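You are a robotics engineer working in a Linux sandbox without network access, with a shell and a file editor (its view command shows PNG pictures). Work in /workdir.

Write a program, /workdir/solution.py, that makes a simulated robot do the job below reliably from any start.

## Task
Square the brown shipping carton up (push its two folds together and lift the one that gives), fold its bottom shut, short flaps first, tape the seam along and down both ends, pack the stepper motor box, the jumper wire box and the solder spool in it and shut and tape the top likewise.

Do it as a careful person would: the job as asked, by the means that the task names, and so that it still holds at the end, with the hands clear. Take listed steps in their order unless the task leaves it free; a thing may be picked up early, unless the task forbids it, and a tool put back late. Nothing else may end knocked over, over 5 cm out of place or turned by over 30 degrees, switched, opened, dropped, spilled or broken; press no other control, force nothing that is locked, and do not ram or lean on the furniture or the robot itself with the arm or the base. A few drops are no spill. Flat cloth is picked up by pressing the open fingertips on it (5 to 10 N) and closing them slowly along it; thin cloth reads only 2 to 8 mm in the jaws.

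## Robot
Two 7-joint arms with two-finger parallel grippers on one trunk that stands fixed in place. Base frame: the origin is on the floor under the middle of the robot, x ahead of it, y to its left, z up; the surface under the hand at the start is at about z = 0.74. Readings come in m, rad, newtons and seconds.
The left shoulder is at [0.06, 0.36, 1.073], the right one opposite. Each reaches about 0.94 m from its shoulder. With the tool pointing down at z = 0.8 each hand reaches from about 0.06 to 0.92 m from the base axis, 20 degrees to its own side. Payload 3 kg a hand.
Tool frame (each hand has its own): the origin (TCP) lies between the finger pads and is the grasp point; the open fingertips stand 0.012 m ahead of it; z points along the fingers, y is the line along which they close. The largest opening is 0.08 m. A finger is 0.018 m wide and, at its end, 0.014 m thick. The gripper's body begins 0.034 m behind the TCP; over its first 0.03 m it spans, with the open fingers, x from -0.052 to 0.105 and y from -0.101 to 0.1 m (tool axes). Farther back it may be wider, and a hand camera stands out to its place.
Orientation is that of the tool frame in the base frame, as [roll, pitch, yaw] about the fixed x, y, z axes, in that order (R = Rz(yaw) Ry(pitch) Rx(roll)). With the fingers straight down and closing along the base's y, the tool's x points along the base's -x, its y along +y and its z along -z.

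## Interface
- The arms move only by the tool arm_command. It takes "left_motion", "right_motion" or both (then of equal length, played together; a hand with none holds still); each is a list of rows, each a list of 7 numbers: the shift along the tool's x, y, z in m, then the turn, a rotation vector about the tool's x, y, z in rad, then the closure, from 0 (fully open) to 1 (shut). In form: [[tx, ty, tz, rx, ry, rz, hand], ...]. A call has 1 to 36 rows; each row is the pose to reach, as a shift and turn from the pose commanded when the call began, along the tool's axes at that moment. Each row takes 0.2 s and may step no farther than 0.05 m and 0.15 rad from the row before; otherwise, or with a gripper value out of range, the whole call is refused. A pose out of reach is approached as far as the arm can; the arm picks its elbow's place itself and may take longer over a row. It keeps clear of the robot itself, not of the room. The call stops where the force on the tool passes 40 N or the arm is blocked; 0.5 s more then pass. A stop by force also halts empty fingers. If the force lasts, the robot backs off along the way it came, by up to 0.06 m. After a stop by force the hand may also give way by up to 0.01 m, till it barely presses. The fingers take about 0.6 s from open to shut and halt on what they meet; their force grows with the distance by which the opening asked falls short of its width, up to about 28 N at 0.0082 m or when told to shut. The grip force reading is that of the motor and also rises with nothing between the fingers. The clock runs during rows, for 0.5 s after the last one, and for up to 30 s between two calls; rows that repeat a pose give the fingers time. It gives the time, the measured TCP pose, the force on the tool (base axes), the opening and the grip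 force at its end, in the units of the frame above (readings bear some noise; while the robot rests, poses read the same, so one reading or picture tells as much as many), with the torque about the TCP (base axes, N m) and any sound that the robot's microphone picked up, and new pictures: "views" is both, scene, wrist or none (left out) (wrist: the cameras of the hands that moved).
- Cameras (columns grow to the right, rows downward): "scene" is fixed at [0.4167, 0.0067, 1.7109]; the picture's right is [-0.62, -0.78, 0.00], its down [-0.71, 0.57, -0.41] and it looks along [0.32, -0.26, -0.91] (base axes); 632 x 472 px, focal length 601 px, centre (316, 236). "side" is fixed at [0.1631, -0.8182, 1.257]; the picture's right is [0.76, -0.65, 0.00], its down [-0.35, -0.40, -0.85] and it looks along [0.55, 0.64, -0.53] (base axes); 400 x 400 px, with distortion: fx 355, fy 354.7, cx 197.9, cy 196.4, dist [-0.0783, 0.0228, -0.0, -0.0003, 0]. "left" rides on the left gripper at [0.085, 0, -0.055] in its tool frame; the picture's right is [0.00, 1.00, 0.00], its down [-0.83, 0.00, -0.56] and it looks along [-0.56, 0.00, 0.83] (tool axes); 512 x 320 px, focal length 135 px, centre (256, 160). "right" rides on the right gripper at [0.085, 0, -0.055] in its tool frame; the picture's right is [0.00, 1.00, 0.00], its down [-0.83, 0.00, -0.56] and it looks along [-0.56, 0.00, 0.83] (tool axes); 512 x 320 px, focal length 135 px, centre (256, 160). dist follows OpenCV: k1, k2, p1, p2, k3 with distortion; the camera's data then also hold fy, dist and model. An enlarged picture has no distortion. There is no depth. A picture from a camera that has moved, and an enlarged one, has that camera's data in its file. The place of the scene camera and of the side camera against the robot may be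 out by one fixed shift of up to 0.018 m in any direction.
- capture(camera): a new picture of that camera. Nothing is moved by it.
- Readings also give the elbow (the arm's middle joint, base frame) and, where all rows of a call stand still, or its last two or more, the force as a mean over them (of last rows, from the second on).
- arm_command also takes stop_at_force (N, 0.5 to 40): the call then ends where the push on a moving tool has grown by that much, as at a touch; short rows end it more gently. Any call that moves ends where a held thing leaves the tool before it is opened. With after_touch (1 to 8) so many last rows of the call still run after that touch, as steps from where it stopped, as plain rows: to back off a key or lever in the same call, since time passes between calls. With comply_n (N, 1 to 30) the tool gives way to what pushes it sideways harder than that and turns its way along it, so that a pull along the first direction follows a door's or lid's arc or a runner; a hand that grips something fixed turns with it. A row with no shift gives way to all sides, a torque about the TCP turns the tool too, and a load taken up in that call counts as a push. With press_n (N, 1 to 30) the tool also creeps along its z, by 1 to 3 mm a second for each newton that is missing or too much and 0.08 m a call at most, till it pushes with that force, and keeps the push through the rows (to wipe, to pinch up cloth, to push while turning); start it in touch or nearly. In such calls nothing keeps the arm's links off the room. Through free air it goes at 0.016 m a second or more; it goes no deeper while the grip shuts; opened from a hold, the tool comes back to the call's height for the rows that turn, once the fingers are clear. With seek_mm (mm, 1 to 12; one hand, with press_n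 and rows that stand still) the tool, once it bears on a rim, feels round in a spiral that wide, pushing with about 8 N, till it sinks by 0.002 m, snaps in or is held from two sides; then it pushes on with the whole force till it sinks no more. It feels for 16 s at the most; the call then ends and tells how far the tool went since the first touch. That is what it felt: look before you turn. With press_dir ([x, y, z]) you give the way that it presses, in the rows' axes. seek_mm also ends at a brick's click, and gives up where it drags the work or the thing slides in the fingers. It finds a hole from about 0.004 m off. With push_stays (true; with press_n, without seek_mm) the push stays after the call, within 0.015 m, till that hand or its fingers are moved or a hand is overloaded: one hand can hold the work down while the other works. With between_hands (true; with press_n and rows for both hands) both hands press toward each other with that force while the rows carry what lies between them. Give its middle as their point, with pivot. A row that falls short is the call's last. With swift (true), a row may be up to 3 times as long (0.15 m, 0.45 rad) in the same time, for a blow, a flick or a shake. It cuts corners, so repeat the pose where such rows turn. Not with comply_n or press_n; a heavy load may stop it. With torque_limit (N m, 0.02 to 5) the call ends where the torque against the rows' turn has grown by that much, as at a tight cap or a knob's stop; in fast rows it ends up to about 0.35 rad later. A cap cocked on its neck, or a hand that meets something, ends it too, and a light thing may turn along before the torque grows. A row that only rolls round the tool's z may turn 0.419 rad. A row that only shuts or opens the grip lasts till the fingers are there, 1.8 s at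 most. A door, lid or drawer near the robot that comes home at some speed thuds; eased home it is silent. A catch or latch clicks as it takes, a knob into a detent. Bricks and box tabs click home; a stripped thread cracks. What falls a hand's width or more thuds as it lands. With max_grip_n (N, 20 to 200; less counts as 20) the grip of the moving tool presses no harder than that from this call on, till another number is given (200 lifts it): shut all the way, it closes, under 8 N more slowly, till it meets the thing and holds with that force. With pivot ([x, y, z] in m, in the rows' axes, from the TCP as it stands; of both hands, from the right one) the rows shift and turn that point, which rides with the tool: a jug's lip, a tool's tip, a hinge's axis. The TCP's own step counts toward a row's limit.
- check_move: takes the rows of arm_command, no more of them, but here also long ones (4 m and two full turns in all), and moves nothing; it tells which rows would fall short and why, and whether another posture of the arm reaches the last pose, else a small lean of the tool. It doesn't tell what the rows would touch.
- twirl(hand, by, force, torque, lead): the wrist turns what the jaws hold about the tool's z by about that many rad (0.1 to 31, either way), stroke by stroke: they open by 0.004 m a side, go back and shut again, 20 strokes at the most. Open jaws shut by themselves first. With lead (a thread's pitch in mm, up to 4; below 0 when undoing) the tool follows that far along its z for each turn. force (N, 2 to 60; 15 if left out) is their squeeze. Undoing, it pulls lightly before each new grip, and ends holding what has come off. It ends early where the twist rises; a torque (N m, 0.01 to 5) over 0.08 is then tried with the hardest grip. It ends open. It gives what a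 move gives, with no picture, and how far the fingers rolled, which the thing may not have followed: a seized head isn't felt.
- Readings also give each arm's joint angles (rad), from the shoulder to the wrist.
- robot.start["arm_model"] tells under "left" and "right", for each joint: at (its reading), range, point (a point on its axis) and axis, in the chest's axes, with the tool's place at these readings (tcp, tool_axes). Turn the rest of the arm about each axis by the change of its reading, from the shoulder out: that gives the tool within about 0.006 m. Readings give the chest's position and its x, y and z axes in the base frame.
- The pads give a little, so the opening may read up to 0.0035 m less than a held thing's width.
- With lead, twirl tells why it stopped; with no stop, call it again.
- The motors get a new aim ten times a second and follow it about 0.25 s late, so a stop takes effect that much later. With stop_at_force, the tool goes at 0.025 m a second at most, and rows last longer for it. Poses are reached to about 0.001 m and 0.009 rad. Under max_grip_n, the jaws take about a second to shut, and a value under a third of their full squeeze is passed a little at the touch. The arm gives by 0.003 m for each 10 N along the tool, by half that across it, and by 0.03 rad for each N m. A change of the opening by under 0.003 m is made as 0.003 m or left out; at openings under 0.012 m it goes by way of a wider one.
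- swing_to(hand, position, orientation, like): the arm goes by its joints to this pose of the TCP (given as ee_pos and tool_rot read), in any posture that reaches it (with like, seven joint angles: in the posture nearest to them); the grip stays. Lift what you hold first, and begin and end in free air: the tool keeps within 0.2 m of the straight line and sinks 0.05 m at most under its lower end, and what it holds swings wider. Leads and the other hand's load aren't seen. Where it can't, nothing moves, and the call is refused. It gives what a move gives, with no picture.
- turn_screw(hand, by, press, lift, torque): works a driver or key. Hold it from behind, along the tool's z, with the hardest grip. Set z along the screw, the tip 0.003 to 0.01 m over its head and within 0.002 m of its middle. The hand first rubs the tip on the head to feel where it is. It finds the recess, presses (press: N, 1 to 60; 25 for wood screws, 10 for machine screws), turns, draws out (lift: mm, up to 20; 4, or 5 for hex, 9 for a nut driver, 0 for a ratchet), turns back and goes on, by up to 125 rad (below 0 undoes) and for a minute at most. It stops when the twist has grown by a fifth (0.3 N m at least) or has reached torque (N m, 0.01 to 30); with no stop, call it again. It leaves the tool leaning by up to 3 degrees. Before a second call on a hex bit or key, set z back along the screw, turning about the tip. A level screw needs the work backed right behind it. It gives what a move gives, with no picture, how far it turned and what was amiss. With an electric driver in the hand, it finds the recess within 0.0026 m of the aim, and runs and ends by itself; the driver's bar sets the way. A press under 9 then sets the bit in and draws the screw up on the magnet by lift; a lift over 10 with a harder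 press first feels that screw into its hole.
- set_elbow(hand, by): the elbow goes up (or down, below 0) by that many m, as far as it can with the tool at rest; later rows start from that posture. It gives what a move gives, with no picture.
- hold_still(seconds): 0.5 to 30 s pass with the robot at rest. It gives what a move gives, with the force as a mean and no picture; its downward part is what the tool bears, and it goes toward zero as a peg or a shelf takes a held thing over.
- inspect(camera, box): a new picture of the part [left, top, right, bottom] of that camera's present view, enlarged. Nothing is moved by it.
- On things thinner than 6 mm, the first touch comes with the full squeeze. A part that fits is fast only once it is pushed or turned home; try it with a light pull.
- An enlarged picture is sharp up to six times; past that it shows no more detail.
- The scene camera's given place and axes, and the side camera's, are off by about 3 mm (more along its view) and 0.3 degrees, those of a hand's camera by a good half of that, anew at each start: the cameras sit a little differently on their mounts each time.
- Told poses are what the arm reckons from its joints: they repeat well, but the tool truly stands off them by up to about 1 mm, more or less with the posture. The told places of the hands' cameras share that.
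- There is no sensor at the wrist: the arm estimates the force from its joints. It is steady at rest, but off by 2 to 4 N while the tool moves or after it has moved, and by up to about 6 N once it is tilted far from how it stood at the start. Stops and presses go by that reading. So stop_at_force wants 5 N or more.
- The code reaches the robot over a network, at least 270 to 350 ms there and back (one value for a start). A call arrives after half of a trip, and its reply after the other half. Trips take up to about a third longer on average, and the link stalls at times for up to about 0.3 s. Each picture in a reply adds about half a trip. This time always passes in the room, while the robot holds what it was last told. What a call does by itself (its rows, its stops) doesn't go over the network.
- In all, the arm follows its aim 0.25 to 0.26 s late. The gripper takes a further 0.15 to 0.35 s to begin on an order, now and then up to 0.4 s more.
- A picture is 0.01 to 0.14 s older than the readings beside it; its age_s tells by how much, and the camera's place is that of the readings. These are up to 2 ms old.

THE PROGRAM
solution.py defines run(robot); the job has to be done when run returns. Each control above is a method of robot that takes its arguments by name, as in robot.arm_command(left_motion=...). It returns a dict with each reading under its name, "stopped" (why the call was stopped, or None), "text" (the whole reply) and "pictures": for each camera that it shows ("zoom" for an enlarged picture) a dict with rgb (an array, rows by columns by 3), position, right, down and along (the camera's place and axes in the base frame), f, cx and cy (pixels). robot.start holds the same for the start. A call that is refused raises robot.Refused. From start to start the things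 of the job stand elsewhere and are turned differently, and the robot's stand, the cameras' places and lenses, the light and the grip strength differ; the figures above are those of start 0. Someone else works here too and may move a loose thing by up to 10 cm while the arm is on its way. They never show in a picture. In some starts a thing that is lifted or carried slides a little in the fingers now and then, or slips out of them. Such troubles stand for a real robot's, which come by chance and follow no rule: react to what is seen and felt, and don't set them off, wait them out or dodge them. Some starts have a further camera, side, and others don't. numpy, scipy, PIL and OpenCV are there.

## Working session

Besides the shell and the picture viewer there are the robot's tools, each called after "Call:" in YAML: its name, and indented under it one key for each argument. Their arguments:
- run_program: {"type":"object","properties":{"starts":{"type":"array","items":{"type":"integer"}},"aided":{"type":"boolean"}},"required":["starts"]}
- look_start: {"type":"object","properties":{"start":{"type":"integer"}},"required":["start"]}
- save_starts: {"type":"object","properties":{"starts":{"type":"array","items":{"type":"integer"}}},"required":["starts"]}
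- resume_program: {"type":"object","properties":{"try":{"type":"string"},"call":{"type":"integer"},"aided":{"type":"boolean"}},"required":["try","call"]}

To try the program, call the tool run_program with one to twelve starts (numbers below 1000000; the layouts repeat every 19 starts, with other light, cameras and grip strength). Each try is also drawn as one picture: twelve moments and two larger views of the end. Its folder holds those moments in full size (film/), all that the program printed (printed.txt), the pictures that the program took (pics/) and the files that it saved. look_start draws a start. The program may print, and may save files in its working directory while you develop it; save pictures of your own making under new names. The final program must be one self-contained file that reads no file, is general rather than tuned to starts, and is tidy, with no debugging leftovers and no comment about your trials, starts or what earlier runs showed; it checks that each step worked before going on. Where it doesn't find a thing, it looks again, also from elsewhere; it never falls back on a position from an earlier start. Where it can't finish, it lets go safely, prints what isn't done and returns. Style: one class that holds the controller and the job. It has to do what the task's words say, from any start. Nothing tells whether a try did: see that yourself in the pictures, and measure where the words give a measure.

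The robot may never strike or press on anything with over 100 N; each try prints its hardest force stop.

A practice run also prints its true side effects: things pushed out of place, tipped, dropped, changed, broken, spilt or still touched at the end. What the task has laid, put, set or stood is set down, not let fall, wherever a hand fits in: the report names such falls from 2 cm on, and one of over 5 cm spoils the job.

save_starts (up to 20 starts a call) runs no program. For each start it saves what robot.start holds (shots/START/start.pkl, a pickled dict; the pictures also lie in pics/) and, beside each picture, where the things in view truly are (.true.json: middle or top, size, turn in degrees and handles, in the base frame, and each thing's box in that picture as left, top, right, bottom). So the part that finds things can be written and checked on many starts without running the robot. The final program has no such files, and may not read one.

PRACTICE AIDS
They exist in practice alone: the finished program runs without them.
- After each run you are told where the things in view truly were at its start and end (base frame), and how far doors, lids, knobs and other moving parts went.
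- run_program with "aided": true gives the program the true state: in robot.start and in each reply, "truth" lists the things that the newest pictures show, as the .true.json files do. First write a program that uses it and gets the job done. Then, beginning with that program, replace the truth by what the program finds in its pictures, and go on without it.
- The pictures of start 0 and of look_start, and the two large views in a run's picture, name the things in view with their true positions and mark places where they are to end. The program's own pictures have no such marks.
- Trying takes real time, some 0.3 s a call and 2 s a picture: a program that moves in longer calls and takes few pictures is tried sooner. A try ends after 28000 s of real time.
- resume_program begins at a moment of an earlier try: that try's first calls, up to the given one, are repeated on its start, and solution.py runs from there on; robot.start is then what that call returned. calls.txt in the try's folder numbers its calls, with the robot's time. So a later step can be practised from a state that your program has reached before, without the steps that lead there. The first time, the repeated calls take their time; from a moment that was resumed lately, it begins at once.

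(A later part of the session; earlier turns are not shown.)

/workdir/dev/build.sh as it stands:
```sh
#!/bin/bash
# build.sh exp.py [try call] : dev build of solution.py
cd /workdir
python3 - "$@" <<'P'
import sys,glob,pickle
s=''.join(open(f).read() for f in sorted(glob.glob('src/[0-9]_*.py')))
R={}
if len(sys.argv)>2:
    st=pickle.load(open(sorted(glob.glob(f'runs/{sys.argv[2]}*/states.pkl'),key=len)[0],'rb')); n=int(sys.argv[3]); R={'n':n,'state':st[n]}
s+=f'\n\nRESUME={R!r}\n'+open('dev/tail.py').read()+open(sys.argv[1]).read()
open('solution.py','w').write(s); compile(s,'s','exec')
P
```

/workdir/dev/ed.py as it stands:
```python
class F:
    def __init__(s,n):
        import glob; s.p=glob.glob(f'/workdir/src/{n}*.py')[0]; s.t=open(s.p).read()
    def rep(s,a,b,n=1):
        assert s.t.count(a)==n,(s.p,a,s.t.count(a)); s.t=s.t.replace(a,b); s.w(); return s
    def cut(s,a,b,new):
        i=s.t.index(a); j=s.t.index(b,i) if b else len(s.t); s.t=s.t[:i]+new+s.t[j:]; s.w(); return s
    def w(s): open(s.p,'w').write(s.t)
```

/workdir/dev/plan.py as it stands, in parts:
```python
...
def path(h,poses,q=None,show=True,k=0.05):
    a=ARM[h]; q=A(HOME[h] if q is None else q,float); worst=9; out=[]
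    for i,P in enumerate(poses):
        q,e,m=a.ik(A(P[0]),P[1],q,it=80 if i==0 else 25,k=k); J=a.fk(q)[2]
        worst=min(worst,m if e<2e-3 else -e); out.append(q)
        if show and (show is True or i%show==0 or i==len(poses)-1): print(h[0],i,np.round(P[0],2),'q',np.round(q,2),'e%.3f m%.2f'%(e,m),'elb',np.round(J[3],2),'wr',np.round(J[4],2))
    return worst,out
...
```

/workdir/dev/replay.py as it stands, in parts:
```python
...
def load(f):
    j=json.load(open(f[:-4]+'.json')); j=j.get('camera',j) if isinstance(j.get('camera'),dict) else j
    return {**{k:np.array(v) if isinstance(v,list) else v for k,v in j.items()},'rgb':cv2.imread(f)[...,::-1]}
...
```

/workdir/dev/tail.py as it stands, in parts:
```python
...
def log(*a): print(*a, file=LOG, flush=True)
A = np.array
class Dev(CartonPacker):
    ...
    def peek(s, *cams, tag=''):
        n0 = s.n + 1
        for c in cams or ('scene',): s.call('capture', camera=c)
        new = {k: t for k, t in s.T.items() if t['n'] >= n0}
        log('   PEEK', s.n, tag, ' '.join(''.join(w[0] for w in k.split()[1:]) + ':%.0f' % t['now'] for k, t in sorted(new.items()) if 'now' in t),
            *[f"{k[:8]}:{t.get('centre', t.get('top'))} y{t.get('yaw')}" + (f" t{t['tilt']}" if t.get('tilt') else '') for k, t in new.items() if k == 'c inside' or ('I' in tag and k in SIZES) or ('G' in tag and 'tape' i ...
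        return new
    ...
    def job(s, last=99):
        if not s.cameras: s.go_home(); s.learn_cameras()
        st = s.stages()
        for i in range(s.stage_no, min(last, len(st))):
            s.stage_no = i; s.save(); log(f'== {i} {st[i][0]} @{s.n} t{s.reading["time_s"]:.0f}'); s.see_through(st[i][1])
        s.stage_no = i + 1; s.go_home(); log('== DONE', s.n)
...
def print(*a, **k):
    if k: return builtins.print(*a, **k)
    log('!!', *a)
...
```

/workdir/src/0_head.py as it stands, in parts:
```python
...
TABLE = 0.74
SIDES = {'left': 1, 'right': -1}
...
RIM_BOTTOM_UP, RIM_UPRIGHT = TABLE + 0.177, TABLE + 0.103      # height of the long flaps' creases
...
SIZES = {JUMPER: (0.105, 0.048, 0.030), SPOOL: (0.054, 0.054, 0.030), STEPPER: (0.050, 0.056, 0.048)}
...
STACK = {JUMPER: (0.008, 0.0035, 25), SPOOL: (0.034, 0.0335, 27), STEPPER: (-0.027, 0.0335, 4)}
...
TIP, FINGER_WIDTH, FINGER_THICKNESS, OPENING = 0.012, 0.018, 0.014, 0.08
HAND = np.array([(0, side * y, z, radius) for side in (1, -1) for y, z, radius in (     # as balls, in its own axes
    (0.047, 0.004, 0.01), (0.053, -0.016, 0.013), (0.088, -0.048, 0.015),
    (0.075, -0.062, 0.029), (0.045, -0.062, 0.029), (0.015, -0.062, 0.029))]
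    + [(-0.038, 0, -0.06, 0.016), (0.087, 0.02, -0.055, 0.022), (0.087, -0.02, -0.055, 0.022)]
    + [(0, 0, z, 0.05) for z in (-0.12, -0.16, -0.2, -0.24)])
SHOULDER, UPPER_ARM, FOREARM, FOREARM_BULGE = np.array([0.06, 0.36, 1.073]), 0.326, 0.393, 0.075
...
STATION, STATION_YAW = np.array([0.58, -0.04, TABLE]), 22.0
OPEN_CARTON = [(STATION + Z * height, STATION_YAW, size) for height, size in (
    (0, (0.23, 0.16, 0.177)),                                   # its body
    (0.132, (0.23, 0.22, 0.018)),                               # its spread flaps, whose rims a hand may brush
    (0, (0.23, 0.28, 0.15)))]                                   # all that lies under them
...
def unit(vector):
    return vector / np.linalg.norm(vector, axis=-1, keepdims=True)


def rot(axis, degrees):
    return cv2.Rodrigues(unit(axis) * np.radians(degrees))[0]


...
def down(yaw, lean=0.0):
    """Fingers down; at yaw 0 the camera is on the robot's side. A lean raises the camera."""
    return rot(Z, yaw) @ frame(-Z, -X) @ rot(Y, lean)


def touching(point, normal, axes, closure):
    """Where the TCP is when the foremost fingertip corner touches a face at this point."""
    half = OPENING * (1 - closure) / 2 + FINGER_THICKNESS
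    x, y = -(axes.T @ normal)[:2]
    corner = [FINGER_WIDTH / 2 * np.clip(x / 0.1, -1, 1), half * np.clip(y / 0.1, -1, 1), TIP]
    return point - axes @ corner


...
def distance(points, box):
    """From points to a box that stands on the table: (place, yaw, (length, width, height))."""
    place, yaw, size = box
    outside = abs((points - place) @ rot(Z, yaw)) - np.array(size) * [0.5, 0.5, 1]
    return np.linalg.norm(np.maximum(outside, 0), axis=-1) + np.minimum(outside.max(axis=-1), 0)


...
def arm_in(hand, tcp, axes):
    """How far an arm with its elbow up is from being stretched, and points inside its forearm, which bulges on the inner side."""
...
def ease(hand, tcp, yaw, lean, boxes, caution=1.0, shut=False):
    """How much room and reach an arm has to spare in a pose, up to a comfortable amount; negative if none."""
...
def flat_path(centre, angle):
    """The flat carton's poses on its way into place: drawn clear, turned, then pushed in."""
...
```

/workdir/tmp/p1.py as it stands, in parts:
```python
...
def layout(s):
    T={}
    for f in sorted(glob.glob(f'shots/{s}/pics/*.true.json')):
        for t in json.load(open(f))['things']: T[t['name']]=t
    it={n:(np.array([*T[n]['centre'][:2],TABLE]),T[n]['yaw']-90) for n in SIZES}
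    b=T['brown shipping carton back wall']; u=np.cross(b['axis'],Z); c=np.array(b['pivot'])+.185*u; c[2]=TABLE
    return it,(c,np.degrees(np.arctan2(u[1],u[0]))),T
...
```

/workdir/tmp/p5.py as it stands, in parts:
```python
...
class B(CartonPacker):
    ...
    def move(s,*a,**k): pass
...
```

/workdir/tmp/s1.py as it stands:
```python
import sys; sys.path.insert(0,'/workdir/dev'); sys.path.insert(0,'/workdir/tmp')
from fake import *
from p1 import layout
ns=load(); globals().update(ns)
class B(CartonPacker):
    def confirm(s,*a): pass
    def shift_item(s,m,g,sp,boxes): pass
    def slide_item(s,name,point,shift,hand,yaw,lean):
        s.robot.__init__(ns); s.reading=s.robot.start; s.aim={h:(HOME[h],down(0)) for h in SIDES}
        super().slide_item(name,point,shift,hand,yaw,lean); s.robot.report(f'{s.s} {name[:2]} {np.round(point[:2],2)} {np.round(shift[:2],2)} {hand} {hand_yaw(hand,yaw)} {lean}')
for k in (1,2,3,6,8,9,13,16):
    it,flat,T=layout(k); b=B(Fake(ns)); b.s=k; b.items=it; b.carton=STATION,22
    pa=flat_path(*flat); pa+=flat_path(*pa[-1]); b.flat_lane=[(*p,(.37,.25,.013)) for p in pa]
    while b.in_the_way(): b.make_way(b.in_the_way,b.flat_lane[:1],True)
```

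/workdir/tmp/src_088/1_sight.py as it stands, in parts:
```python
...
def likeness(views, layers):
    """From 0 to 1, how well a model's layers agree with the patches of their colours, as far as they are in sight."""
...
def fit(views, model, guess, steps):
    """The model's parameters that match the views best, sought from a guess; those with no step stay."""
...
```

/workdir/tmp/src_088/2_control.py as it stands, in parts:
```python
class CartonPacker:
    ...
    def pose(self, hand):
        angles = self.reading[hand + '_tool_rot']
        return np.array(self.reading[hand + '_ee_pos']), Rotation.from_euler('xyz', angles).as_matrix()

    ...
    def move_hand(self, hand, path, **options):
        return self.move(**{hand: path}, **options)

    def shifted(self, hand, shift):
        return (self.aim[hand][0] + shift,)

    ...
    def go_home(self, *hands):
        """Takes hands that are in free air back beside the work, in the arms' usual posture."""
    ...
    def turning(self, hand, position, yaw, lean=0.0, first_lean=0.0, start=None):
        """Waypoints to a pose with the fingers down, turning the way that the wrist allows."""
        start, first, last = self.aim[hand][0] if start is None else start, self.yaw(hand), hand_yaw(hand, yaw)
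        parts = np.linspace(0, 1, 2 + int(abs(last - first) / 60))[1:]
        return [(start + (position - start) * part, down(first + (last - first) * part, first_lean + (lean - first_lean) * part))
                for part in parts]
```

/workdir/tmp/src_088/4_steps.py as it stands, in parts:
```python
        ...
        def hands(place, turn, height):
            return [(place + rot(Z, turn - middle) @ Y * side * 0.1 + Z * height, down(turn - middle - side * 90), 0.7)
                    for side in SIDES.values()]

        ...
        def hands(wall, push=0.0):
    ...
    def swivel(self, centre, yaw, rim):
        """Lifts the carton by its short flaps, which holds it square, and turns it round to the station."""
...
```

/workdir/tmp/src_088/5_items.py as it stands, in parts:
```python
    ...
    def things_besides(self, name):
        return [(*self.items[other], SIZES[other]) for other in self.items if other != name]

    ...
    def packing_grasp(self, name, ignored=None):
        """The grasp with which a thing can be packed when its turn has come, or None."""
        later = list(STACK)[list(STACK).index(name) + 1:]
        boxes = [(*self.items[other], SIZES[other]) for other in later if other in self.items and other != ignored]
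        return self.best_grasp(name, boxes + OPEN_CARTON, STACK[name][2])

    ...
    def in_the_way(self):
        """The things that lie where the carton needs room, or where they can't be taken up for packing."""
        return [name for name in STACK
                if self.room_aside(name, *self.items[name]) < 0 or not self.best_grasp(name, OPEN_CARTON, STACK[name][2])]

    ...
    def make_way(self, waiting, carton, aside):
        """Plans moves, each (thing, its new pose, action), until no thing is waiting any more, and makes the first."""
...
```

```bash
cd /workdir; d=$(ls -d runs/095*); grep -a "^  J\|^END" $d/log.txt | cut -c1-220
```

```text
  J in [-0.2  0.5  0.3] [0.445, 1.093, 0.262, 1.025, -0.489, 0.866, 0.827] [0.3369, 0.2041, 1.1469] [0.7464, -0.0853, 0.8417] 
  J out [1.3 0.1 0.3] [0.394, 0.929, 0.255, 1.33, -0.511, 0.733, 0.88] [0.3301, 0.225, 1.1979] [0.7186, -0.0569, 0.842] 
  J back [-0.8  0.4  0.4] [0.466, 1.147, 0.255, 0.925, -0.473, 0.909, 0.805] [0.3371, 0.1968, 1.1311] [0.7533, -0.0921, 0.842] 
  J out [0.6 0.6 0.9] [0.375, 0.932, 0.283, 1.328, -0.541, 0.74, 0.894] [0.3311, 0.2279, 1.198] [0.7186, -0.0568, 0.8427] 
  J back [-1.5  0.5  0.3] [0.454, 1.152, 0.281, 0.918, -0.501, 0.916, 0.813] [0.338, 0.199, 1.1292] [0.7535, -0.0919, 0.8421] 
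  J out [0.3 0.6 0.8] [0.382, 0.93, 0.272, 1.332, -0.532, 0.737, 0.89] [0.3312, 0.227, 1.1981] [0.7181, -0.0568, 0.8416] 
  J back [0.3 0.1 1. ] [0.457, 1.15, 0.272, 0.922, -0.49, 0.913, 0.81] [0.338, 0.1979, 1.1298] [0.7535, -0.0918, 0.842] 
  J out [ 0.1 -0.4  0.2] [0.389, 0.93, 0.264, 1.33, -0.522, 0.735, 0.885] [0.3301, 0.2261, 1.1979] [0.7187, -0.0569, 0.8415] 
  J back [-0.1 -0.5  0.6] [0.463, 1.148, 0.264, 0.92, -0.48, 0.913, 0.806] [0.338, 0.197, 1.1302] [0.7533, -0.0923, 0.8424] 
  J lout [0.1 1.3 1.7] [0.405, 0.988, 0.237, 1.309, -0.525, 0.693, 0.894] [0.3349, 0.2212, 1.18] [0.7182, -0.0565, 0.809] 
  J lback [ 0.5 -0.4  0. ] [0.476, 1.216, 0.246, 0.876, -0.476, 0.883, 0.806] [0.3391, 0.194, 1.1069] [0.7534, -0.0926, 0.8092] 
  J lout [-0.2  0.6  0.9] [0.387, 0.995, 0.265, 1.302, -0.555, 0.702, 0.906] [0.3371, 0.223, 1.179] [0.7187, -0.0571, 0.8094] 
  J lback [-0.3  0.9  0.7] [0.463, 1.218, 0.271, 0.88, -0.506, 0.885, 0.817] [0.3401, 0.196, 1.1071] [0.7534, -0.0924, 0.8086] 
  J lout [0.1 0.7 0.8] [0.394, 0.991, 0.255, 1.306, -0.545, 0.7, 0.902] [0.337, 0.2218, 1.179] [0.7184, -0.0571, 0.8095] 
  J lback [0.1 0.7 1. ] [0.468, 1.22, 0.262, 0.878, -0.496, 0.885, 0.813] [0.3399, 0.195, 1.1071] [0.7532, -0.0924, 0.808] 
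  J lout [-0.5  0.4  1. ] [0.4, 0.991, 0.246, 1.307, -0.536, 0.695, 0.897] [0.3361, 0.2211, 1.1788] [0.7182, -0.0567, 0.8084] 
  J lback [0.5 0.3 0.8] [0.473, 1.22, 0.253, 0.874, -0.485, 0.883, 0.81] [0.3391, 0.194, 1.107] [0.7534, -0.0923, 0.8083] 
END [0.751, -0.094, 0.764]
```

```bash
cd /workdir; cat > dev/x.py <<'P'
def main(b):
    def slide(name, point, shift, hand, yaw, lean):
        b.peek('left', tag=''); c0 = A(b.T[name]['centre'])
        for k in range(18):
            closure, off = (.93, .003) if k < 12 else (.85, .012)
            b.peek('left', tag=''); c = A(b.T[name]['centre']); u = unit(shift)
            way = u * (1 if (c - c0) @ u < .008 else -1); lean = -15 if k % 3 else -30
            point = c + u * off + Z * 0.024
            press, back = touching(point, Z, down(yaw, lean), closure) - Z * .003, down(yaw, lean) @ Z * -0.04
            b.move_hand(hand, [(press + back + Z * 0.03, down(yaw, lean), closure), (press + back,)])
            ok = b.move_hand(hand, [(press + back / 3, None, None, 0.07), (press, None, None, 0.015), (press + way * 0.02, None, None, 0.05), (press + way * .02 + back,)], may_stop=True)
            log('VAR', lean, closure, off, c, b.T[name].get('yaw'), ok)
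            if not ok: b.move_hand(hand, [b.shifted(hand, Z * 0.05)], may_stop=True)
        raise SystemError('end')
    b.slide_item = slide
    b.job()
P
dev/build.sh dev/x.py 089_start58 61
```

```text
(no output)
```

Call:
resume_program:
  try: "089_start58"
  call: 61
  aided: true

```text
start 58: the program ran to its end; ended at 210 s after 70 calls; force stops 3, the hardest at 40 N; side effects: none; picture: runs/096_start58/film.png
truly, at the start (base frame, m): stepper motor box middle [0.751, -0.094, 0.764], turned 139.0 degrees; brown shipping carton inside top [0.529, -0.103, 0.818], turned 160.0 degrees; jumper wire box middle [0.696, 0.024, 0.755], turned 73.0 degrees; solder spool middle [0.505, 0.133, 0.755], turned -120.0 degrees; brown shipping carton left top flap middle [0.518, -0.237, 0.748], turned to 0.0 degrees (shut 90.0, open 0.0); brown shipping carton front top flap middle [0.484, -0.229, 0.742], turned to 0.0 degrees (shut 90.0, open 0.0); brown shipping carton left wall middle [0.547, -0.157, 0.748], turned to 2.0 degrees (shut 90.0, open 0.0); red tape gun middle [0.636, -0.584, 0.769], turned 12.0 degrees; brown shipping carton back top flap middle [0.343, -0.178, 0.751], turned to 0.0 degrees (shut 90.0, open 0.0); brown shipping carton left bottom flap middle [0.575, -0.077, 0.748], turned to 0.0 degrees (shut 90.0, open 0.0); purple resistor block middle [0.612, 0.468, 0.765], turned -90.0 degrees; blue resistor block middle [0.682, 0.468, 0.765], turned -90.0 degrees; brown shipping carton front bottom flap middle [0.543, -0.061, 0.742], turned to 0.0 degrees (shut 90.0, open 0.0); brown shipping carton back wall middle [0.372, -0.095, 0.751], turned to 178.0 degrees (shut 90.0, open 0.0); brown shipping carton back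 bottom flap middle [0.402, -0.011, 0.751], turned to 0.0 degrees (shut 90.0, open 0.0); transistor block middle [0.612, 0.52, 0.766], turned -90.0 degrees
truly, at the end (base frame, m): brown shipping carton middle [0.514, -0.145, 0.742], turned 160.0 degrees; stepper motor box middle [0.746, -0.081, 0.764], turned 135.0 degrees; brown shipping carton inside top [0.529, -0.103, 0.818], turned 160.0 degrees; jumper wire box middle [0.78, 0.199, 0.755], turned 90.0 degrees; solder spool middle [0.681, 0.209, 0.755], turned -60.0 degrees; brown shipping carton left bottom flap middle [0.575, -0.077, 0.748], turned to 0.0 degrees (shut 90.0, open 0.0); brown shipping carton front bottom flap middle [0.543, -0.061, 0.742], turned to 0.0 degrees (shut 90.0, open 0.0); brown shipping carton left wall middle [0.547, -0.157, 0.748], turned to 2.0 degrees (shut 90.0, open 0.0); leaflet middle [0.918, -0.207, 0.873], turned -91.0 degrees; brown shipping carton left top flap middle [0.518, -0.237, 0.748], turned to 0.0 degrees (shut 90.0, open 0.0); brown shipping carton front top flap middle [0.484, -0.229, 0.742], turned to 0.0 degrees (shut 90.0, open 0.0); brown shipping carton back bottom flap middle [0.402, -0.011, 0.751], turned to 0.0 degrees (shut 90.0, open 0.0); brown shipping carton back wall middle [0.372, -0.095, 0.751], turned to 178.0 degrees (shut 90.0, open 0.0); brown shipping carton right bottom flap middle [0.368, -0.003, 0.744], turned to -0.0 degrees (shut 90.0, open 0.0); brown shipping carton back top flap middle [0.343, -0.178, 0.751], turned to 0.0 degrees (shut 90.0, open 0.0); brown shipping carton right wall middle [0.339, -0.083, 0.744], turned to 2.0 degrees (shut 90.0, open 0.0)
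truly, parts that move: brown shipping carton left top flap turns from 90 (shut) to 0 (open) degrees: 0 at the start, 0 to 0 on the way, 0 at the end; brown shipping carton front top flap turns from 90 (shut) to 0 (open) degrees: 0 at the start, 0 to 0 on the way, 0 at the end; brown shipping carton left wall turns from 90 (shut) to 0 (open) degrees: 2 at the start, 2 to 2 on the way, 2 at the end; brown shipping carton back top flap turns from 90 (shut) to 0 (open) degrees: 0 at the start, 0 to 0 on the way, 0 at the end; brown shipping carton left bottom flap turns from 90 (shut) to 0 (open) degrees: 0 at the start, 0 to 0 on the way, 0 at the end; brown shipping carton front bottom flap turns from 90 (shut) to 0 (open) degrees: 0 at the start, 0 to 0 on the way, 0 at the end; brown shipping carton back wall turns from 90 (shut) to 0 (open) degrees: 178 at the start, 178 to 178 on the way, 178 at the end; brown shipping carton back bottom flap turns from 90 (shut) to 0 (open) degrees: 0 at the start, 0 to 0 on the way, 0 at the end
```

```bash
cd /workdir; d=$(ls -d runs/096*); grep -a "^VAR\|stopped" $d/log.txt | cut -c1-120
```

```text
VAR -30 0.93 0.003 [ 0.751 -0.094  0.764] 139.0 True
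VAR -15 0.93 0.003 [ 0.741 -0.082  0.764] 139.0 True
VAR -15 0.93 0.003 [ 0.749 -0.088  0.764] 139.0 True
VAR -30 0.93 0.003 [ 0.738 -0.077  0.764] 139.0 True
VAR -15 0.93 0.003 [ 0.749 -0.087  0.764] 139.0 True
VAR -15 0.93 0.003 [ 0.742 -0.08   0.764] 139.0 True
VAR -30 0.93 0.003 [ 0.75  -0.086  0.764] 139.0 True
VAR -15 0.93 0.003 [ 0.739 -0.076  0.764] 140.0 True
VAR -15 0.93 0.003 [ 0.749 -0.085  0.764] 140.0 False
#98 t159 slide |l e[0,0,0] F[0,0,1] stopped in row 8 (left hand): the force on the tool passed its limit at 40 N (the re
VAR -30 0.93 0.003 [ 0.749 -0.085  0.764] 140.0 True
VAR -15 0.93 0.003 [ 0.74  -0.077  0.764] 140.0 True
VAR -15 0.93 0.003 [ 0.746 -0.081  0.764] 139.0 False
#108 t175 slide |l e[0,0,0] F[0,2,1] stopped in row 8 (left hand): the force on the tool passed its limit at 40 N (the r
VAR -30 0.85 0.012 [ 0.746 -0.081  0.764] 139.0 True
VAR -15 0.85 0.012 [ 0.754 -0.087  0.764] 139.0 True
VAR -15 0.85 0.012 [ 0.749 -0.083  0.764] 138.0 False
#118 t192 slide |l e[0,0,0] F[1,0,1] stopped in row 9 (left hand): the force on the tool passed its limit at 40 N (the r
VAR -30 0.85 0.012 [ 0.749 -0.083  0.764] 138.0 True
VAR -15 0.85 0.012 [ 0.76  -0.093  0.764] 137.0 True
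VAR -15 0.85 0.012 [ 0.755 -0.089  0.764] 136.0 True
```

```bash
cd /workdir; cat > dev/x.py <<'P'
def main(b):
    def slide(name, point, shift, hand, yaw, lean):
        b.peek('left', tag=''); c0 = A(b.T[name]['centre']); R = {}; prev = None
        V = [(0, -15, 'pos'), (0, -15, 'press'), (0, 0, 'pos'), (0, -30, 'pos'), (-45, -15, 'pos'), (0, -8, 'pos')]
        for k in range(84):
            yaw, lean, how = v = V[k // 2 % 6]
            b.peek('left', tag=''); c = A(b.T[name]['centre'])
            if prev: R.setdefault(prev[0], []).append(int((c - prev[1]) @ prev[2] * 1000) if prev[3] else 'STOP')
            way = unit(c0 + unit(shift) * (0.022 if k % 2 == 0 else -0.004) - c)
            point = c + way * .004 + Z * 0.024
            press, back = touching(point, Z, down(yaw, lean), .9) - Z * .003, down(yaw, lean) @ Z * -0.04
            b.move_hand(hand, [(press + back, down(yaw, lean), .9)], may_stop=True)
            if how == 'pos':
                ok = b.move_hand(hand, [(press + back / 3, None, None, 0.07), (press, None, None, 0.015), (press + way * 0.02, None, None, 0.05), (press + way * .02 + back,)], may_stop=True)
            else:
                ok = b.move_hand(hand, [(press + back / 3, None, None, 0.07), (press + Z * .002, None, None, 0.015)], may_stop=True)
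                ok = ok and b.move_hand(hand, [(None,)] * 3 + [(press + Z * .002 + way * 0.02, None, None, 0.05)], may_stop=True, press_n=8)
                b.aim[hand] = b.pose(hand)
                ok = ok and b.move_hand(hand, [(press + way * .02 + back,)], may_stop=True)
            prev = v, c, way, ok
            if not ok: b.move_hand(hand, [b.shifted(hand, Z * 0.03)], may_stop=True)
        for v in R: log('VAR', v, R[v])
        raise SystemError('end')
    b.slide_item = slide
    b.job()
P
dev/build.sh dev/x.py 089_start58 61
```

```text
(no output)
```

Call:
resume_program:
  try: "089_start58"
  call: 61
  aided: true

```text
start 58: the program ran to its end; ended at 569 s after 311 calls; force stops 12, the hardest at 40 N; side effects: none; picture: runs/097_start58/film.png
truly, at the start (base frame, m): stepper motor box middle [0.751, -0.094, 0.764], turned 139.0 degrees; brown shipping carton inside top [0.529, -0.103, 0.818], turned 160.0 degrees; jumper wire box middle [0.696, 0.024, 0.755], turned 73.0 degrees; solder spool middle [0.505, 0.133, 0.755], turned -120.0 degrees; brown shipping carton left top flap middle [0.518, -0.237, 0.748], turned to 0.0 degrees (shut 90.0, open 0.0); brown shipping carton front top flap middle [0.484, -0.229, 0.742], turned to 0.0 degrees (shut 90.0, open 0.0); brown shipping carton left wall middle [0.547, -0.157, 0.748], turned to 2.0 degrees (shut 90.0, open 0.0); red tape gun middle [0.636, -0.584, 0.769], turned 12.0 degrees; brown shipping carton back top flap middle [0.343, -0.178, 0.751], turned to 0.0 degrees (shut 90.0, open 0.0); brown shipping carton left bottom flap middle [0.575, -0.077, 0.748], turned to 0.0 degrees (shut 90.0, open 0.0); purple resistor block middle [0.612, 0.468,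 0.765], turned -90.0 degrees; blue resistor block middle [0.682, 0.468, 0.765], turned -90.0 degrees; brown shipping carton front bottom flap middle [0.543, -0.061, 0.742], turned to 0.0 degrees (shut 90.0, open 0.0); brown shipping carton back wall middle [0.372, -0.095, 0.751], turned to 178.0 degrees (shut 90.0, open 0.0); brown shipping carton back bottom flap middle [0.402, -0.011, 0.751], turned to 0.0 degrees (shut 90.0, open 0.0); transistor block middle [0.612, 0.52, 0.766], turned -90.0 degrees
truly, at the end (base frame, m): stepper motor box middle [0.755, -0.098, 0.764], turned 146.0 degrees; brown shipping carton inside top [0.529, -0.103, 0.818], turned 160.0 degrees; jumper wire box middle [0.78, 0.199, 0.755], turned 90.0 degrees; solder spool middle [0.681, 0.209, 0.755], turned -60.0 degrees; leaflet middle [0.918, -0.207, 0.873], turned -91.0 degrees; brown shipping carton left bottom flap middle [0.575, -0.077, 0.748], turned to 0.0 degrees (shut 90.0, open 0.0); brown shipping carton left wall middle [0.547, -0.157, 0.748], turned to 2.0 degrees (shut 90.0, open 0.0); brown shipping carton front bottom flap middle [0.543, -0.061, 0.742], turned to 0.0 degrees (shut 90.0, open 0.0); brown shipping carton left top flap middle [0.518, -0.237, 0.748], turned to 0.0 degrees (shut 90.0, open 0.0); brown shipping carton front top flap middle [0.484, -0.229, 0.742], turned to 0.0 degrees (shut 90.0, open 0.0); brown shipping carton back bottom flap middle [0.402, -0.011, 0.751], turned to 0.0 degrees (shut 90.0, open 0.0); brown shipping carton back top flap middle [0.343, -0.178, 0.751], turned to 0.0 degrees (shut 90.0, open 0.0); brown shipping carton back wall middle [0.372, -0.095, 0.751], turned to 178.0 degrees (shut 90.0, open 0.0); brown shipping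 carton right bottom flap middle [0.368, -0.003, 0.744], turned to -0.0 degrees (shut 90.0, open 0.0); brown shipping carton right wall middle [0.339, -0.083, 0.744], turned to 2.0 degrees (shut 90.0, open 0.0); red tape gun middle [0.636, -0.584, 0.769], turned 12.0 degrees
truly, parts that move: brown shipping carton left top flap turns from 90 (shut) to 0 (open) degrees: 0 at the start, 0 to 0 on the way, 0 at the end; brown shipping carton front top flap turns from 90 (shut) to 0 (open) degrees: 0 at the start, 0 to 0 on the way, 0 at the end; brown shipping carton left wall turns from 90 (shut) to 0 (open) degrees: 2 at the start, 2 to 2 on the way, 2 at the end; brown shipping carton back top flap turns from 90 (shut) to 0 (open) degrees: 0 at the start, 0 to 0 on the way, 0 at the end; brown shipping carton left bottom flap turns from 90 (shut) to 0 (open) degrees: 0 at the start, 0 to 0 on the way, 0 at the end; brown shipping carton front bottom flap turns from 90 (shut) to 0 (open) degrees: 0 at the start, 0 to 0 on the way, 0 at the end; brown shipping carton back wall turns from 90 (shut) to 0 (open) degrees: 178 at the start, 178 to 178 on the way, 178 at the end; brown shipping carton back bottom flap turns from 90 (shut) to 0 (open) degrees: 0 at the start, 0 to 0 on the way, 0 at the end
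```

```bash
cd /workdir; d=$(ls -d runs/097*); grep -a "^VAR\|stopped" $d/log.txt | cut -c1-120
```

```text
#100 t157 slide |l e[0,0,0] F[0,2,4] stopped in row 9 (left hand): the force on the tool passed its limit at 40 N (the r
#128 t200 slide |l e[0,0,0] F[0,1,2] stopped in row 6 (left hand): the force on the tool passed its limit at 40 N (the r
#146 t228 slide |l e[0,0,0] F[0,2,2] stopped in row 8 (left hand): the force on the tool passed its limit at 40 N (the r
#166 t259 slide |l e[0,0,0] F[0,2,2] stopped in row 6 (left hand): the force on the tool passed its limit at 40 N (the r
#170 t264 slide |l e[0,0,0] F[0,0,1] stopped in row 6 (left hand): the force on the tool passed its limit at 40 N (the r
#190 t296 slide |l e[0,0,0] F[-1,2,2] stopped in row 9 (left hand): the force on the tool passed its limit at 40 N (the 
#191 t296 slide |l e[0,0,0] F[-1,1,2] stopped in row 1 (left hand): the force on the tool passed its limit at 40 N (the 
#240 t372 slide |l e[0,0,0] F[-1,1,3] left hand out of reach (row 8: the arm is stretched; short by 0.003 m and 0.0 rad)
#289 t447 slide |l e[0,0,0] F[0,2,1] stopped in row 9 (left hand): the force on the tool passed its limit at 40 N (the r
#293 t453 slide |l e[0,0,0] F[0,1,3] stopped in row 6 (left hand): the force on the tool passed its limit at 40 N (the r
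#332 t512 slide |l e[0,0,0] F[0,0,1] left hand out of reach (row 9: the arm is stretched; short by 0.012 m and 0.0 rad) 
#341 t524 slide |l e[0,0,0] F[1,0,2] stopped in row 6 (left hand): the force on the tool passed its limit at 40 N (the r
VAR (0, -15, 'pos') [12, 13, 13, 15, 14, 19, 15, 16, 13, 10, 15, 'STOP', 14, 'STOP']
VAR (0, -15, 'press') [18, 11, 16, 'STOP', 'STOP', 'STOP', 15, 16, 18, 19, 'STOP', 16, 18, 'STOP']
VAR (0, 0, 'pos') [14, 'STOP', 'STOP', 'STOP', 12, 'STOP', 'STOP', 'STOP', 'STOP', 'STOP', 14, 'STOP', 11, 'STOP']
VAR (0, -30, 'pos') [16, 'STOP', 19, 19, 14, 14, 2, 5, 8, 5, 20, 17, 18, 16]
VAR (-45, -15, 'pos') [14, 10, 'STOP', 13, 14, 'STOP', 8, 8, 10, 11, 13, 21, 15, 14]
VAR (0, -8, 'pos') [9, 'STOP', 13, 'STOP', 14, 'STOP', 12, 'STOP', 13, 11, 'STOP', 'STOP', 'STOP']
```

```bash
cd /workdir; python3 - <<'P'
import sys; sys.path.insert(0,'dev')
from ed import F
f=F('0')
f.cut("OPEN_CARTON = [","BENCH =","""OPEN_CARTON = [(STATION, STATION_YAW, size) for size in ((0.23, 0.16, 0.177), (0.23, 0.28, 0.15))]      # body, spread flaps
""")
f.rep("""@cache
def spots_to""","""def best_press(point, shift, boxes):
    \"\"\"The (hand, yaw, lean) with which a point is best drawn along, or None. A stretched arm presses unevenly.\"\"\"
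    poses = []
    for (hand, side), yaw, lean in product(SIDES.items(), range(-195, 61, 15), (-30, -15, 0, 20, 35, 45)):
        axes = down(yaw * side, lean)
        tcps = point + Z * TIP + [0 * Z, shift, axes @ Z * -0.09]
        room, slack = ease(hand, tcps, yaw * side, lean, boxes, 0.1, True).min(), arm_in(hand, tcps, axes)[0].min()
        if room > -0.012:
            poses.append((room + min(slack, 0.06) / 3 - abs(lean) / 1e4 + side * 0.003, (hand, yaw * side, lean)))
    return max(poses)[1] if poses else None


@cache
def spots_to""")
f=F('5')
f.rep("self.things_besides(name) + carton[:2]","self.things_besides(name) + carton")
f.rep("yaw + turn, lean, boxes + carton)","yaw + turn, lean, boxes)")
f.cut("            point = place + unit(shift) * 0.012","        return None\n\n    def make_way","""            if pose := best_press(place + Z * SIZES[name][2], shift, boxes):
                return name, (place + shift, yaw), partial(self.slide_item, name, shift, *pose)
""")
f.rep("""    def slide_item(self, name, point, shift, hand, yaw, lean):
        \"\"\"Presses a hand's fingertips on a point of a thing and draws it over the table.\"\"\"
        press, back = touching(point, Z, down(yaw, lean), 0.85) - Z * 0.003, down(yaw, lean) @ Z * -0.09
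""","""    def uncover(self, name):
        \"\"\"Lifts the open carton aside and draws out the thing that lay under its flap.\"\"\"
        (place, yaw), across = self.items[name], rot(Z, STATION_YAW) @ Y
        shift = across * np.sign((place - STATION) @ across) * 0.08
        boxes = [(centre - shift - X * 0.02, *rest) for centre, *rest in OPEN_CARTON]
        self.swivel(*self.carton, RIM_UPRIGHT, boxes[0][0])
        self.go_home()
        if pose := best_press(place + Z * SIZES[name][2], shift, boxes + self.things_besides(name)):
            self.slide_item(name, shift, *pose)
            self.items[name] = place + shift, yaw

    def slide_item(self, name, shift, hand, yaw, lean):
        \"\"\"Presses a hand's fingertips on a thing and draws it over the table.\"\"\"
        point = self.items[name][0] + unit(shift) * 0.008 + Z * SIZES[name][2]
        press, back = touching(point, Z, down(yaw, lean), 0.85) - Z * 0.003, down(yaw, lean) @ Z * -0.09
""")
f=F('4')
f.rep("""    def swivel(self, centre, yaw, rim):
        \"\"\"Lifts the carton by its short flaps, which holds it square, and turns it round to the station.\"\"\"""","""    def swivel(self, centre, yaw, rim, goal=STATION):
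        \"\"\"Lifts the carton by its short flaps, which holds it square, and sets it down at the goal, turned for the work.\"\"\"""")
f.rep("centre + (STATION - centre) * part","centre + (goal - centre) * part")
f.rep("""hands(1, 0.14, 0.6)])
""","""hands(1, 0.14, 0.6)])
        self.carton = goal, STATION_YAW
""")
f.rep("""        self.move(right=self.turning('right', place + Z * 0.26, first))
        place = place + self.confirm(['right'], 0.02)
        self.move(right=[(place + Z * 0.16,), (place + Z * 0.108, None, None, 0.06)])""","""        outward = (place - SHOULDER * [1, -1, 1]) * (X + Y)
        reach_out = rot(np.cross(outward, Z), np.interp(np.linalg.norm(outward), [0.76, 0.87], [0, 30]))
        self.move(right=self.turning('right', place + Z * 0.26 - unit(outward) * 0.05, first)[:-1]
                  + [(place + Z * 0.108 + reach_out @ Z * 0.152, reach_out @ down(first))])
        place = place + self.confirm(['right'], 0.02)
        self.move(right=[(place + Z * 0.108 + reach_out @ Z * 0.05,), (place + Z * 0.108, None, None, 0.06)])""")
f=F('6')
f.rep("""        self.swivel(centre, yaw, rim)
        self.carton = STATION, STATION_YAW
""","""        self.swivel(centre, yaw, rim)
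""")
f.rep("""0.1) + lean / 1e4, turn, lean)
                            for turn, lean in product(range(-60, 166, 15), (0, -12, -22)))""","""0.1) - abs(lean) / 1e4, turn, lean)
                            for turn, lean in product(range(-60, 196, 15), (0, -12, -22, 35)))""")
f.rep("""            grasp = self.packing_grasp(name)
""","""            along, across, _ = abs((self.items[name][0] - STATION) @ rot(Z, STATION_YAW))
            if along < 0.13 and across < 0.165:
                return self.uncover(name)
            grasp = self.packing_grasp(name)
""")
f=F('3')
f.rep("""            return sure > enough
""","""            if what in STACK:                                   # the hand's camera is enough where the other one is dazzled
                sure = max(sure, likeness(self.views[-1:], model(*self.found)) - 0.1)
            return sure > enough
""")
f.rep("""            if distance(np.r_[guess[:2], TABLE], within) < 0:
                found = fit([view], model, guess, steps)
                best = max(best, (found, likeness([view], model(*found))), key=lambda result: result[1])
""","""            found = fit([view], model, guess, steps)
            if distance(np.r_[found[:2], TABLE], within) < 0:
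                best = max(best, (found, likeness([view], model(*found))), key=lambda result: result[1])
""") if 0 else None
P
sed -i 's/def slide_item(s,name,point,shift,hand,yaw,lean)/def slide_item(s,name,shift,hand,yaw,lean)/; s/super().slide_item(name,point,shift,hand,yaw,lean); s.robot.report(f.{s.s} {name\[:2\]} {np.round(point\[:2\],2)}/super().slide_item(name,shift,hand,yaw,lean); s.robot.report(f'"'"'{s.s} {name[:2]} {np.round(s.items[name][0][:2],2)} sl{arm_in(hand,s.items[name][0]+Z*(SIZES[name][2]+TIP),down(yaw,lean))[0]:.3f}/' tmp/s1.py; python3 tmp/s1.py; cat tmp/p6.py; cat tmp/p5.py
```

```text
1 st [ 0.75 -0.09] sl0.062 [-0.04  0.04] left -180.0 45 t 12 gap0.258 leaf0.080 | l m0.59 j4 low0.837 | r m0.49 j4 low1.152
2 st [ 0.85 -0.01] sl0.030 [-0.08  0.04] left -195.0 45 t 12 gap0.360 leaf-0.004 | l m0.46 j2 low0.819 | r m0.49 j4 low1.152
3 ju [0.81 0.12] sl0.060 [-0.04  0.08] left -15.0 -15 t  9 gap0.352 leaf0.004 | l m0.62 j4 low0.849 | r m0.49 j4 low1.152
6 st [0.53 0.09] sl0.259 [0.03 0.  ] left 0.0 0 t  7 gap0.350 leaf0.208 | l m0.59 j4 low0.869 | r m0.50 j4 low1.152
6 st [0.56 0.09] sl0.233 [0.03 0.  ] left 0.0 0 t  0 gap0.350 leaf0.181 | l m0.60 j4 low0.869 | r m0.50 j4 low1.152
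8 ju [0.82 0.08] sl0.069 [-0.12  0.  ] left 0.0 -30 t 10 gap0.347 leaf0.022 | l m0.58 j6 low0.838 | r m0.49 j4 low1.152
8 ju [0.7  0.08] sl0.106 [-0.04 -0.04] left 0.0 0 t -1 gap0.346 leaf0.090 | l m0.63 j4 low0.851 | r m0.49 j4 low1.152
9 ju [0.74 0.14] sl0.134 [-0.02  0.02] left -30.0 -15 t  8 gap0.357 leaf0.054 | l m0.60 j4 low0.849 | r m0.49 j4 low1.152
13 ju [0.86 0.08] sl0.044 [-0.06  0.1 ] left -195.0 45 t 13 gap0.363 leaf-0.027 | l m0.47 j2 low0.801 | r m0.49 j4 low1.152
16 st [0.92 0.18] sl0.018 [-0.08 -0.08] left -195.0 45 t 13 gap0.366 leaf-0.074 | l m0.33 j2 low0.815 | r m0.49 j4 low1.152
"""map of drop places"""
import sys,time,glob,os; sys.path.insert(0,'/workdir/dev'); sys.path.insert(0,'/workdir/tmp')
os.environ['OMP_NUM_THREADS']='1'
import warnings; warnings.simplefilter('ignore')
exec(''.join(open(f).read() for f in sorted(glob.glob('/workdir/src/[0-9]_*.py'))))
A=np.array
class B(CartonPacker):
    def __init__(s): s.o=''; s.n=0; s.aim={h:(HOME[h],down(0)) for h in SIDES}; s.flat_lane=[]
    def slide_item(s,name,point,shift,hand,*a): s.o+=f' >{hand[0]}{name[:2]}{np.round((s.items[name][0]+shift)[:2]*100).astype(int)}{a}'; s.n+=1
    def shift_item(s,m,g,sp,boxes): s.o+=f' {m[:2]}{np.round(sp[0][:2]*100).astype(int)}{sp[1]}/{g[1]}'; s.n+=1
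P={JUMPER:(A([.78,.2,TABLE]),-180),SPOOL:(A([.68,.21,TABLE]),0),STEPPER:(A([.74,.07,TABLE]),-45)}
def one(arg):
    k,x,y=arg; order=list(STACK)[k:]; b=B(); b.items={n:P[n] for n in order}; b.carton=STATION,22; rng=np.random.default_rng([k,int(x*1e3),int(y*1e3)+999])
    n=order[0]; b.items[n]=A([x,y,TABLE]),rng.uniform(-180,180); o=outline(n,*b.items[n])
    if min(distance(o,bx).min() for bx in b.things_besides(n)+[(STATION,22,(.228,.158,.1))])<(-.01 if n==SPOOL else 0) or (o[:,0].max()>.85 and y<.15): return ' ',''
    try:
        for n in order:
            for _ in range(7):
                if b.packing_grasp(n): break
                b.make_way(lambda: [] if b.packing_grasp(n) else [n],OPEN_CARTON,False)
            else: return 'L',b.o
            del b.items[n]
    except RuntimeError: return '#',b.o
    return str(min(b.n,9)),b.o
if __name__=='__main__':
    import multiprocessing as mp,pickle
    xs=np.arange(.5,.87,.03); ys=np.arange(-.09,.31,.03); pool=mp.Pool(2); R={}
    for k in range(3): R[k]=dict(zip(product(xs,ys),pool.map(one,[(k,x,y) for x,y in product(xs,ys)],1)))
    for x in xs[::-1]: print(f'{x:.2f}',' | '.join(' '.join(R[k][x,y][0] for y in ys[::-1]) for k in range(3)))
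    print('y from .30 down to -.09; fails',[sum(v[0] in '#L' for v in R[k].values()) for k in R]); pickle.dump(R,open('/workdir/tmp/p6.pkl','wb'))
"""pure planning test"""
import sys,time,glob,os; sys.path.insert(0,'/workdir/dev'); sys.path.insert(0,'/workdir/tmp')
os.environ['OMP_NUM_THREADS']='1'
import warnings; warnings.simplefilter('ignore')
from p1 import layout
exec(''.join(open(f).read() for f in sorted(glob.glob('/workdir/src/[0-9]_*.py'))))
class B(CartonPacker):
    def __init__(s): s.o=''; s.n=0; s.aim={h:(HOME[h],down(0)) for h in SIDES}
    def confirm(s,*a): pass
    def move(s,*a,**k): pass
    def slide_item(s,name,point,shift,hand,*a): s.o+=f' >{hand[0]}{name[:2]}{np.round((s.items[name][0]+shift)[:2]*100).astype(int)}'; s.n+=1
    def shift_item(s,m,g,sp,boxes): s.o+=f' {m[:2]}{np.round(sp[0][:2]*100).astype(int)}{sp[1]}/{g[1]}'; s.n+=1
def random_layout(rng):
    while True:
        base=layout(int(rng.integers(19))); flat=(base[1][0]+np.r_[rng.normal(0,.03,2),0],base[1][1]+rng.normal(0,15)); it={}; boxes=[(*flat,(.37,.25,.013))]
        for n in STACK:
            for _ in range(100):
                p=layout(int(rng.integers(19)))[0][list(STACK)[rng.integers(3)]][0]+np.r_[rng.normal(0,.02,2),0]; y=rng.uniform(-180,180)
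                if p[1]<.21 and min(distance(outline(n,p,y),x).min() for x in boxes)>.025 and (p[0]<.85 or p[1]>.05): it[n]=p,y; boxes.append((p,y,SIZES[n])); break
        if len(it)==3: return it,flat,None
layout0=cache(layout); layout=lambda s:(dict(layout0(s)[0]),*layout0(s)[1:])
def jolt(b,n,rng,boxes):
    for _ in range(200):
        p=b.items[n][0]+rot(Z,rng.uniform(0,360))@X*rng.uniform(.05,.1); o=outline(n,p,b.items[n][1])
        if min(distance(o,x).min() for x in b.things_besides(n)+boxes)>.01 and (p[0]<.84 or p[1]>.12) and p[1]<.26 and np.hypot(p[0]-.06,p[1]-.36)<.89:
            b.items[n]=p,b.items[n][1]; b.o+=f' MOVED{n[:2]}{np.round(p[:2]*100).astype(int)}{b.items[n][1]:.0f}'; return
def one(arg):
    s,seed=arg; rng=np.random.default_rng([seed,s])
    it,flat,T=layout(s) if s<19 else random_layout(rng); t0=time.time(); b=B(); b.items=it; b.o=f'{s:2d}.{seed}'; b.carton=STATION,22
    if s>18: b.o+=''.join(f' {n[:2]}({p[0]:.2f},{p[1]:.2f},{y:.0f})' for n,(p,y) in it.items())+':'
    pa=flat_path(*flat); pa+=flat_path(*pa[-1]); b.flat_lane=[(*p,(.37,.25,.013)) for p in pa]
    if seed%2: jolt(b,list(STACK)[rng.integers(3)],rng,b.flat_lane[:1])
    try:
      for k in range(9):
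        if not b.in_the_way(): break
        b.make_way(b.in_the_way,b.flat_lane[:1],True)
      else: raise RuntimeError('aside')
      b.o+=' ||'; moved=rng.integers(3) if seed and seed%2==0 else -1
      for i,n in enumerate(STACK):
        if i==moved: jolt(b,n,rng,[(STATION,22,(.23,.16,.1))])
        for k in range(7):
            if b.packing_grasp(n): break
            b.make_way(lambda: [] if b.packing_grasp(n) else [n],OPEN_CARTON,False)
        else: raise RuntimeError(n[:2])
        del b.items[n]
    except RuntimeError as e: b.o+=' FAIL '+str(e)
    return b.o+f' t{time.time()-t0:.0f}',b.n
if __name__=='__main__':
    import multiprocessing as mp
    R=list(mp.Pool(2).imap(one,eval(sys.argv[1])))
    for o,n in R:
        if 'FAIL' in o or n>5 or len(sys.argv)>2: print(o[:230])
    print('fails',sum('FAIL' in o for o,n in R),'of',len(R),'mean steps',np.mean([n for o,n in R]),'slides',sum(o.count('>') for o,n in R))
```

```bash
cd /workdir; cat tmp/p1.py | head -30; cat > tmp/s3.py <<'P'
import sys,glob,json; sys.path.insert(0,'/workdir/dev'); sys.path.insert(0,'/workdir/tmp')
exec(''.join(open(f).read() for f in sorted(glob.glob('/workdir/src/[0-9]_*.py'))))
from p1 import layout
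L={}
for d in glob.glob('/workdir/shots/*'):
    for f in glob.glob(d+'/pics/*.true.json'):
        j=json.load(open(f)); j=j if isinstance(j,list) else j.get('things',j.get('truth'))
        for t in j:
            if t['name']=='leaflet': L[int(d.split('/')[-1])%19]=t
print({k:(L[k]['centre'][:2],L[k]['yaw']) for k in sorted(L)}); print(L[2])
class B(CartonPacker):
    def __init__(s): pass
    def shift_item(s,*a): pass
    def slide_item(s,name,shift,*pose):
        point=s.items[name][0]+Z*SIZES[name][2]; boxes=s.things_besides(name)+s.flat_lane[:1]; out=[]
        for (hand,side),yaw,lean in product(SIDES.items(),range(-195,61,15),(-30,-15,0,20,35,45)):
            axes=down(yaw*side,lean); tcps=point+Z*TIP+[0*Z,shift,axes@Z*-.09]
            room,slack=ease(hand,tcps,yaw*side,lean,boxes,.1,True).min(),arm_in(hand,tcps,axes)[0].min()
            balls=tcps[0]+HAND[6:,:3]@axes.T if 0 else tcps[0]+HAND[HAND[:,2]<-.03,:3]@axes.T; r=HAND[HAND[:,2]<-.03,3]
            t=L.get(s.s); c=9
            if t:
                q=(balls-t['centre'])@rot(Z,t['yaw']+90); dx=-(q[:,0]-q[:,2]/2)*.894; dy=np.maximum(abs(q[:,1])-.18,0); c=(np.hypot(np.maximum(dx,0),dy)+np.minimum(dx,0)*(dy==0)-r).min()
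            out.append((room+min(slack,.06)/3-abs(lean)/1e4+side*.003,hand[0],yaw*side,lean,room,slack,c))
        seen=set(); print(s.s,name[:2],point[:2].round(2),pose)
        for o in sorted(out)[::-1]:
            if (o[1],o[3]) not in seen and len(seen)<4: seen.add((o[1],o[3])); print('     %.4f %s %d %d room%.3f slack%.3f leaf%.3f'%o)
for k in (1,2,3,8,13,16):
    it,flat,T=layout(k); b=B(); b.s=k; b.items=it; b.carton=STATION,22
    pa=flat_path(*flat); pa+=flat_path(*pa[-1]); b.flat_lane=[(*p,(.37,.25,.013)) for p in pa]
    while b.in_the_way(): b.make_way(b.in_the_way,b.flat_lane[:1],True)
P
python3 tmp/s3.py
```

```text
import sys,json,glob; sys.path.insert(0,'/workdir/dev')
import numpy as np
exec(open('src/0_head.py').read())
def layout(s):
    T={}
    for f in sorted(glob.glob(f'shots/{s}/pics/*.true.json')):
        for t in json.load(open(f))['things']: T[t['name']]=t
    it={n:(np.array([*T[n]['centre'][:2],TABLE]),T[n]['yaw']-90) for n in SIZES}
    b=T['brown shipping carton back wall']; u=np.cross(b['axis'],Z); c=np.array(b['pivot'])+.185*u; c[2]=TABLE
    return it,(c,np.degrees(np.arctan2(u[1],u[0]))),T
if __name__=='__main__':
  for s in range(19):
    it,flat,T=layout(s)
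    if s==0: print({n:T[n]['size'] for n in SIZES})
    o=f'{s:2d}'
    for n,(p,y) in it.items():
        boxes=[(*it[m],SIZES[m]) for m in it if m!=n]+[(*flat,(.37,.25,.013))]
        tcp=p+Z*(SIZES[n][2]-GRIP_DEPTH); best={}
        for h,t,l,r in product(SIDES,range(0,360,SYMMETRY[n]),(0,15,25,35),(0,-12,12)):
            if abs(wrap(y+t+70*SIDES[h]))>150: continue
            ax=down(y+t,l)@rot(X,r); a,b=spare_reach(h,tcp,ax),hand_clearance(tcp,ax,boxes)
            k=(h[0],r!=0); v=(min(a/2,b),a,b,l)
            if v>best.get(k,(-9,)): best[k]=v
        o+=f' | {n[:2]} '+' '.join(f"{k[0]}{'*' if k[1] else ''}{v[1]*1000:.0f}/{v[2]*1000:.0f}" for k,v in best.items() if k==('l',False) or best[('l',False)][0]<.008)
    print(o)
{1: ([0.918, -0.207], -91.0), 3: ([0.911, -0.273], -89.0), 4: ([0.936, -0.28], -90.0), 5: ([0.936, -0.33], -90.0), 6: ([0.925, -0.307], -90.0), 7: ([0.969, -0.171], -93.0), 9: ([0.902, -0.071], -86.0), 10: ([0.893, -0.283], -92.0), 12: ([0.926, -0.257], -93.0), 13: ([0.952, -0.238], -87.0), 15: ([0.873, -0.122], -87.0), 16: ([0.972, -0.175], -75.0), 18: ([0.9, -0.267], -89.0)}Traceback (most recent call last):
  File "/workdir/tmp/s3.py", line 10, in <module>
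    print({k:(L[k]['centre'][:2],L[k]['yaw']) for k in sorted(L)}); print(L[2])
                                                                          ~^^^
KeyError: 2
```

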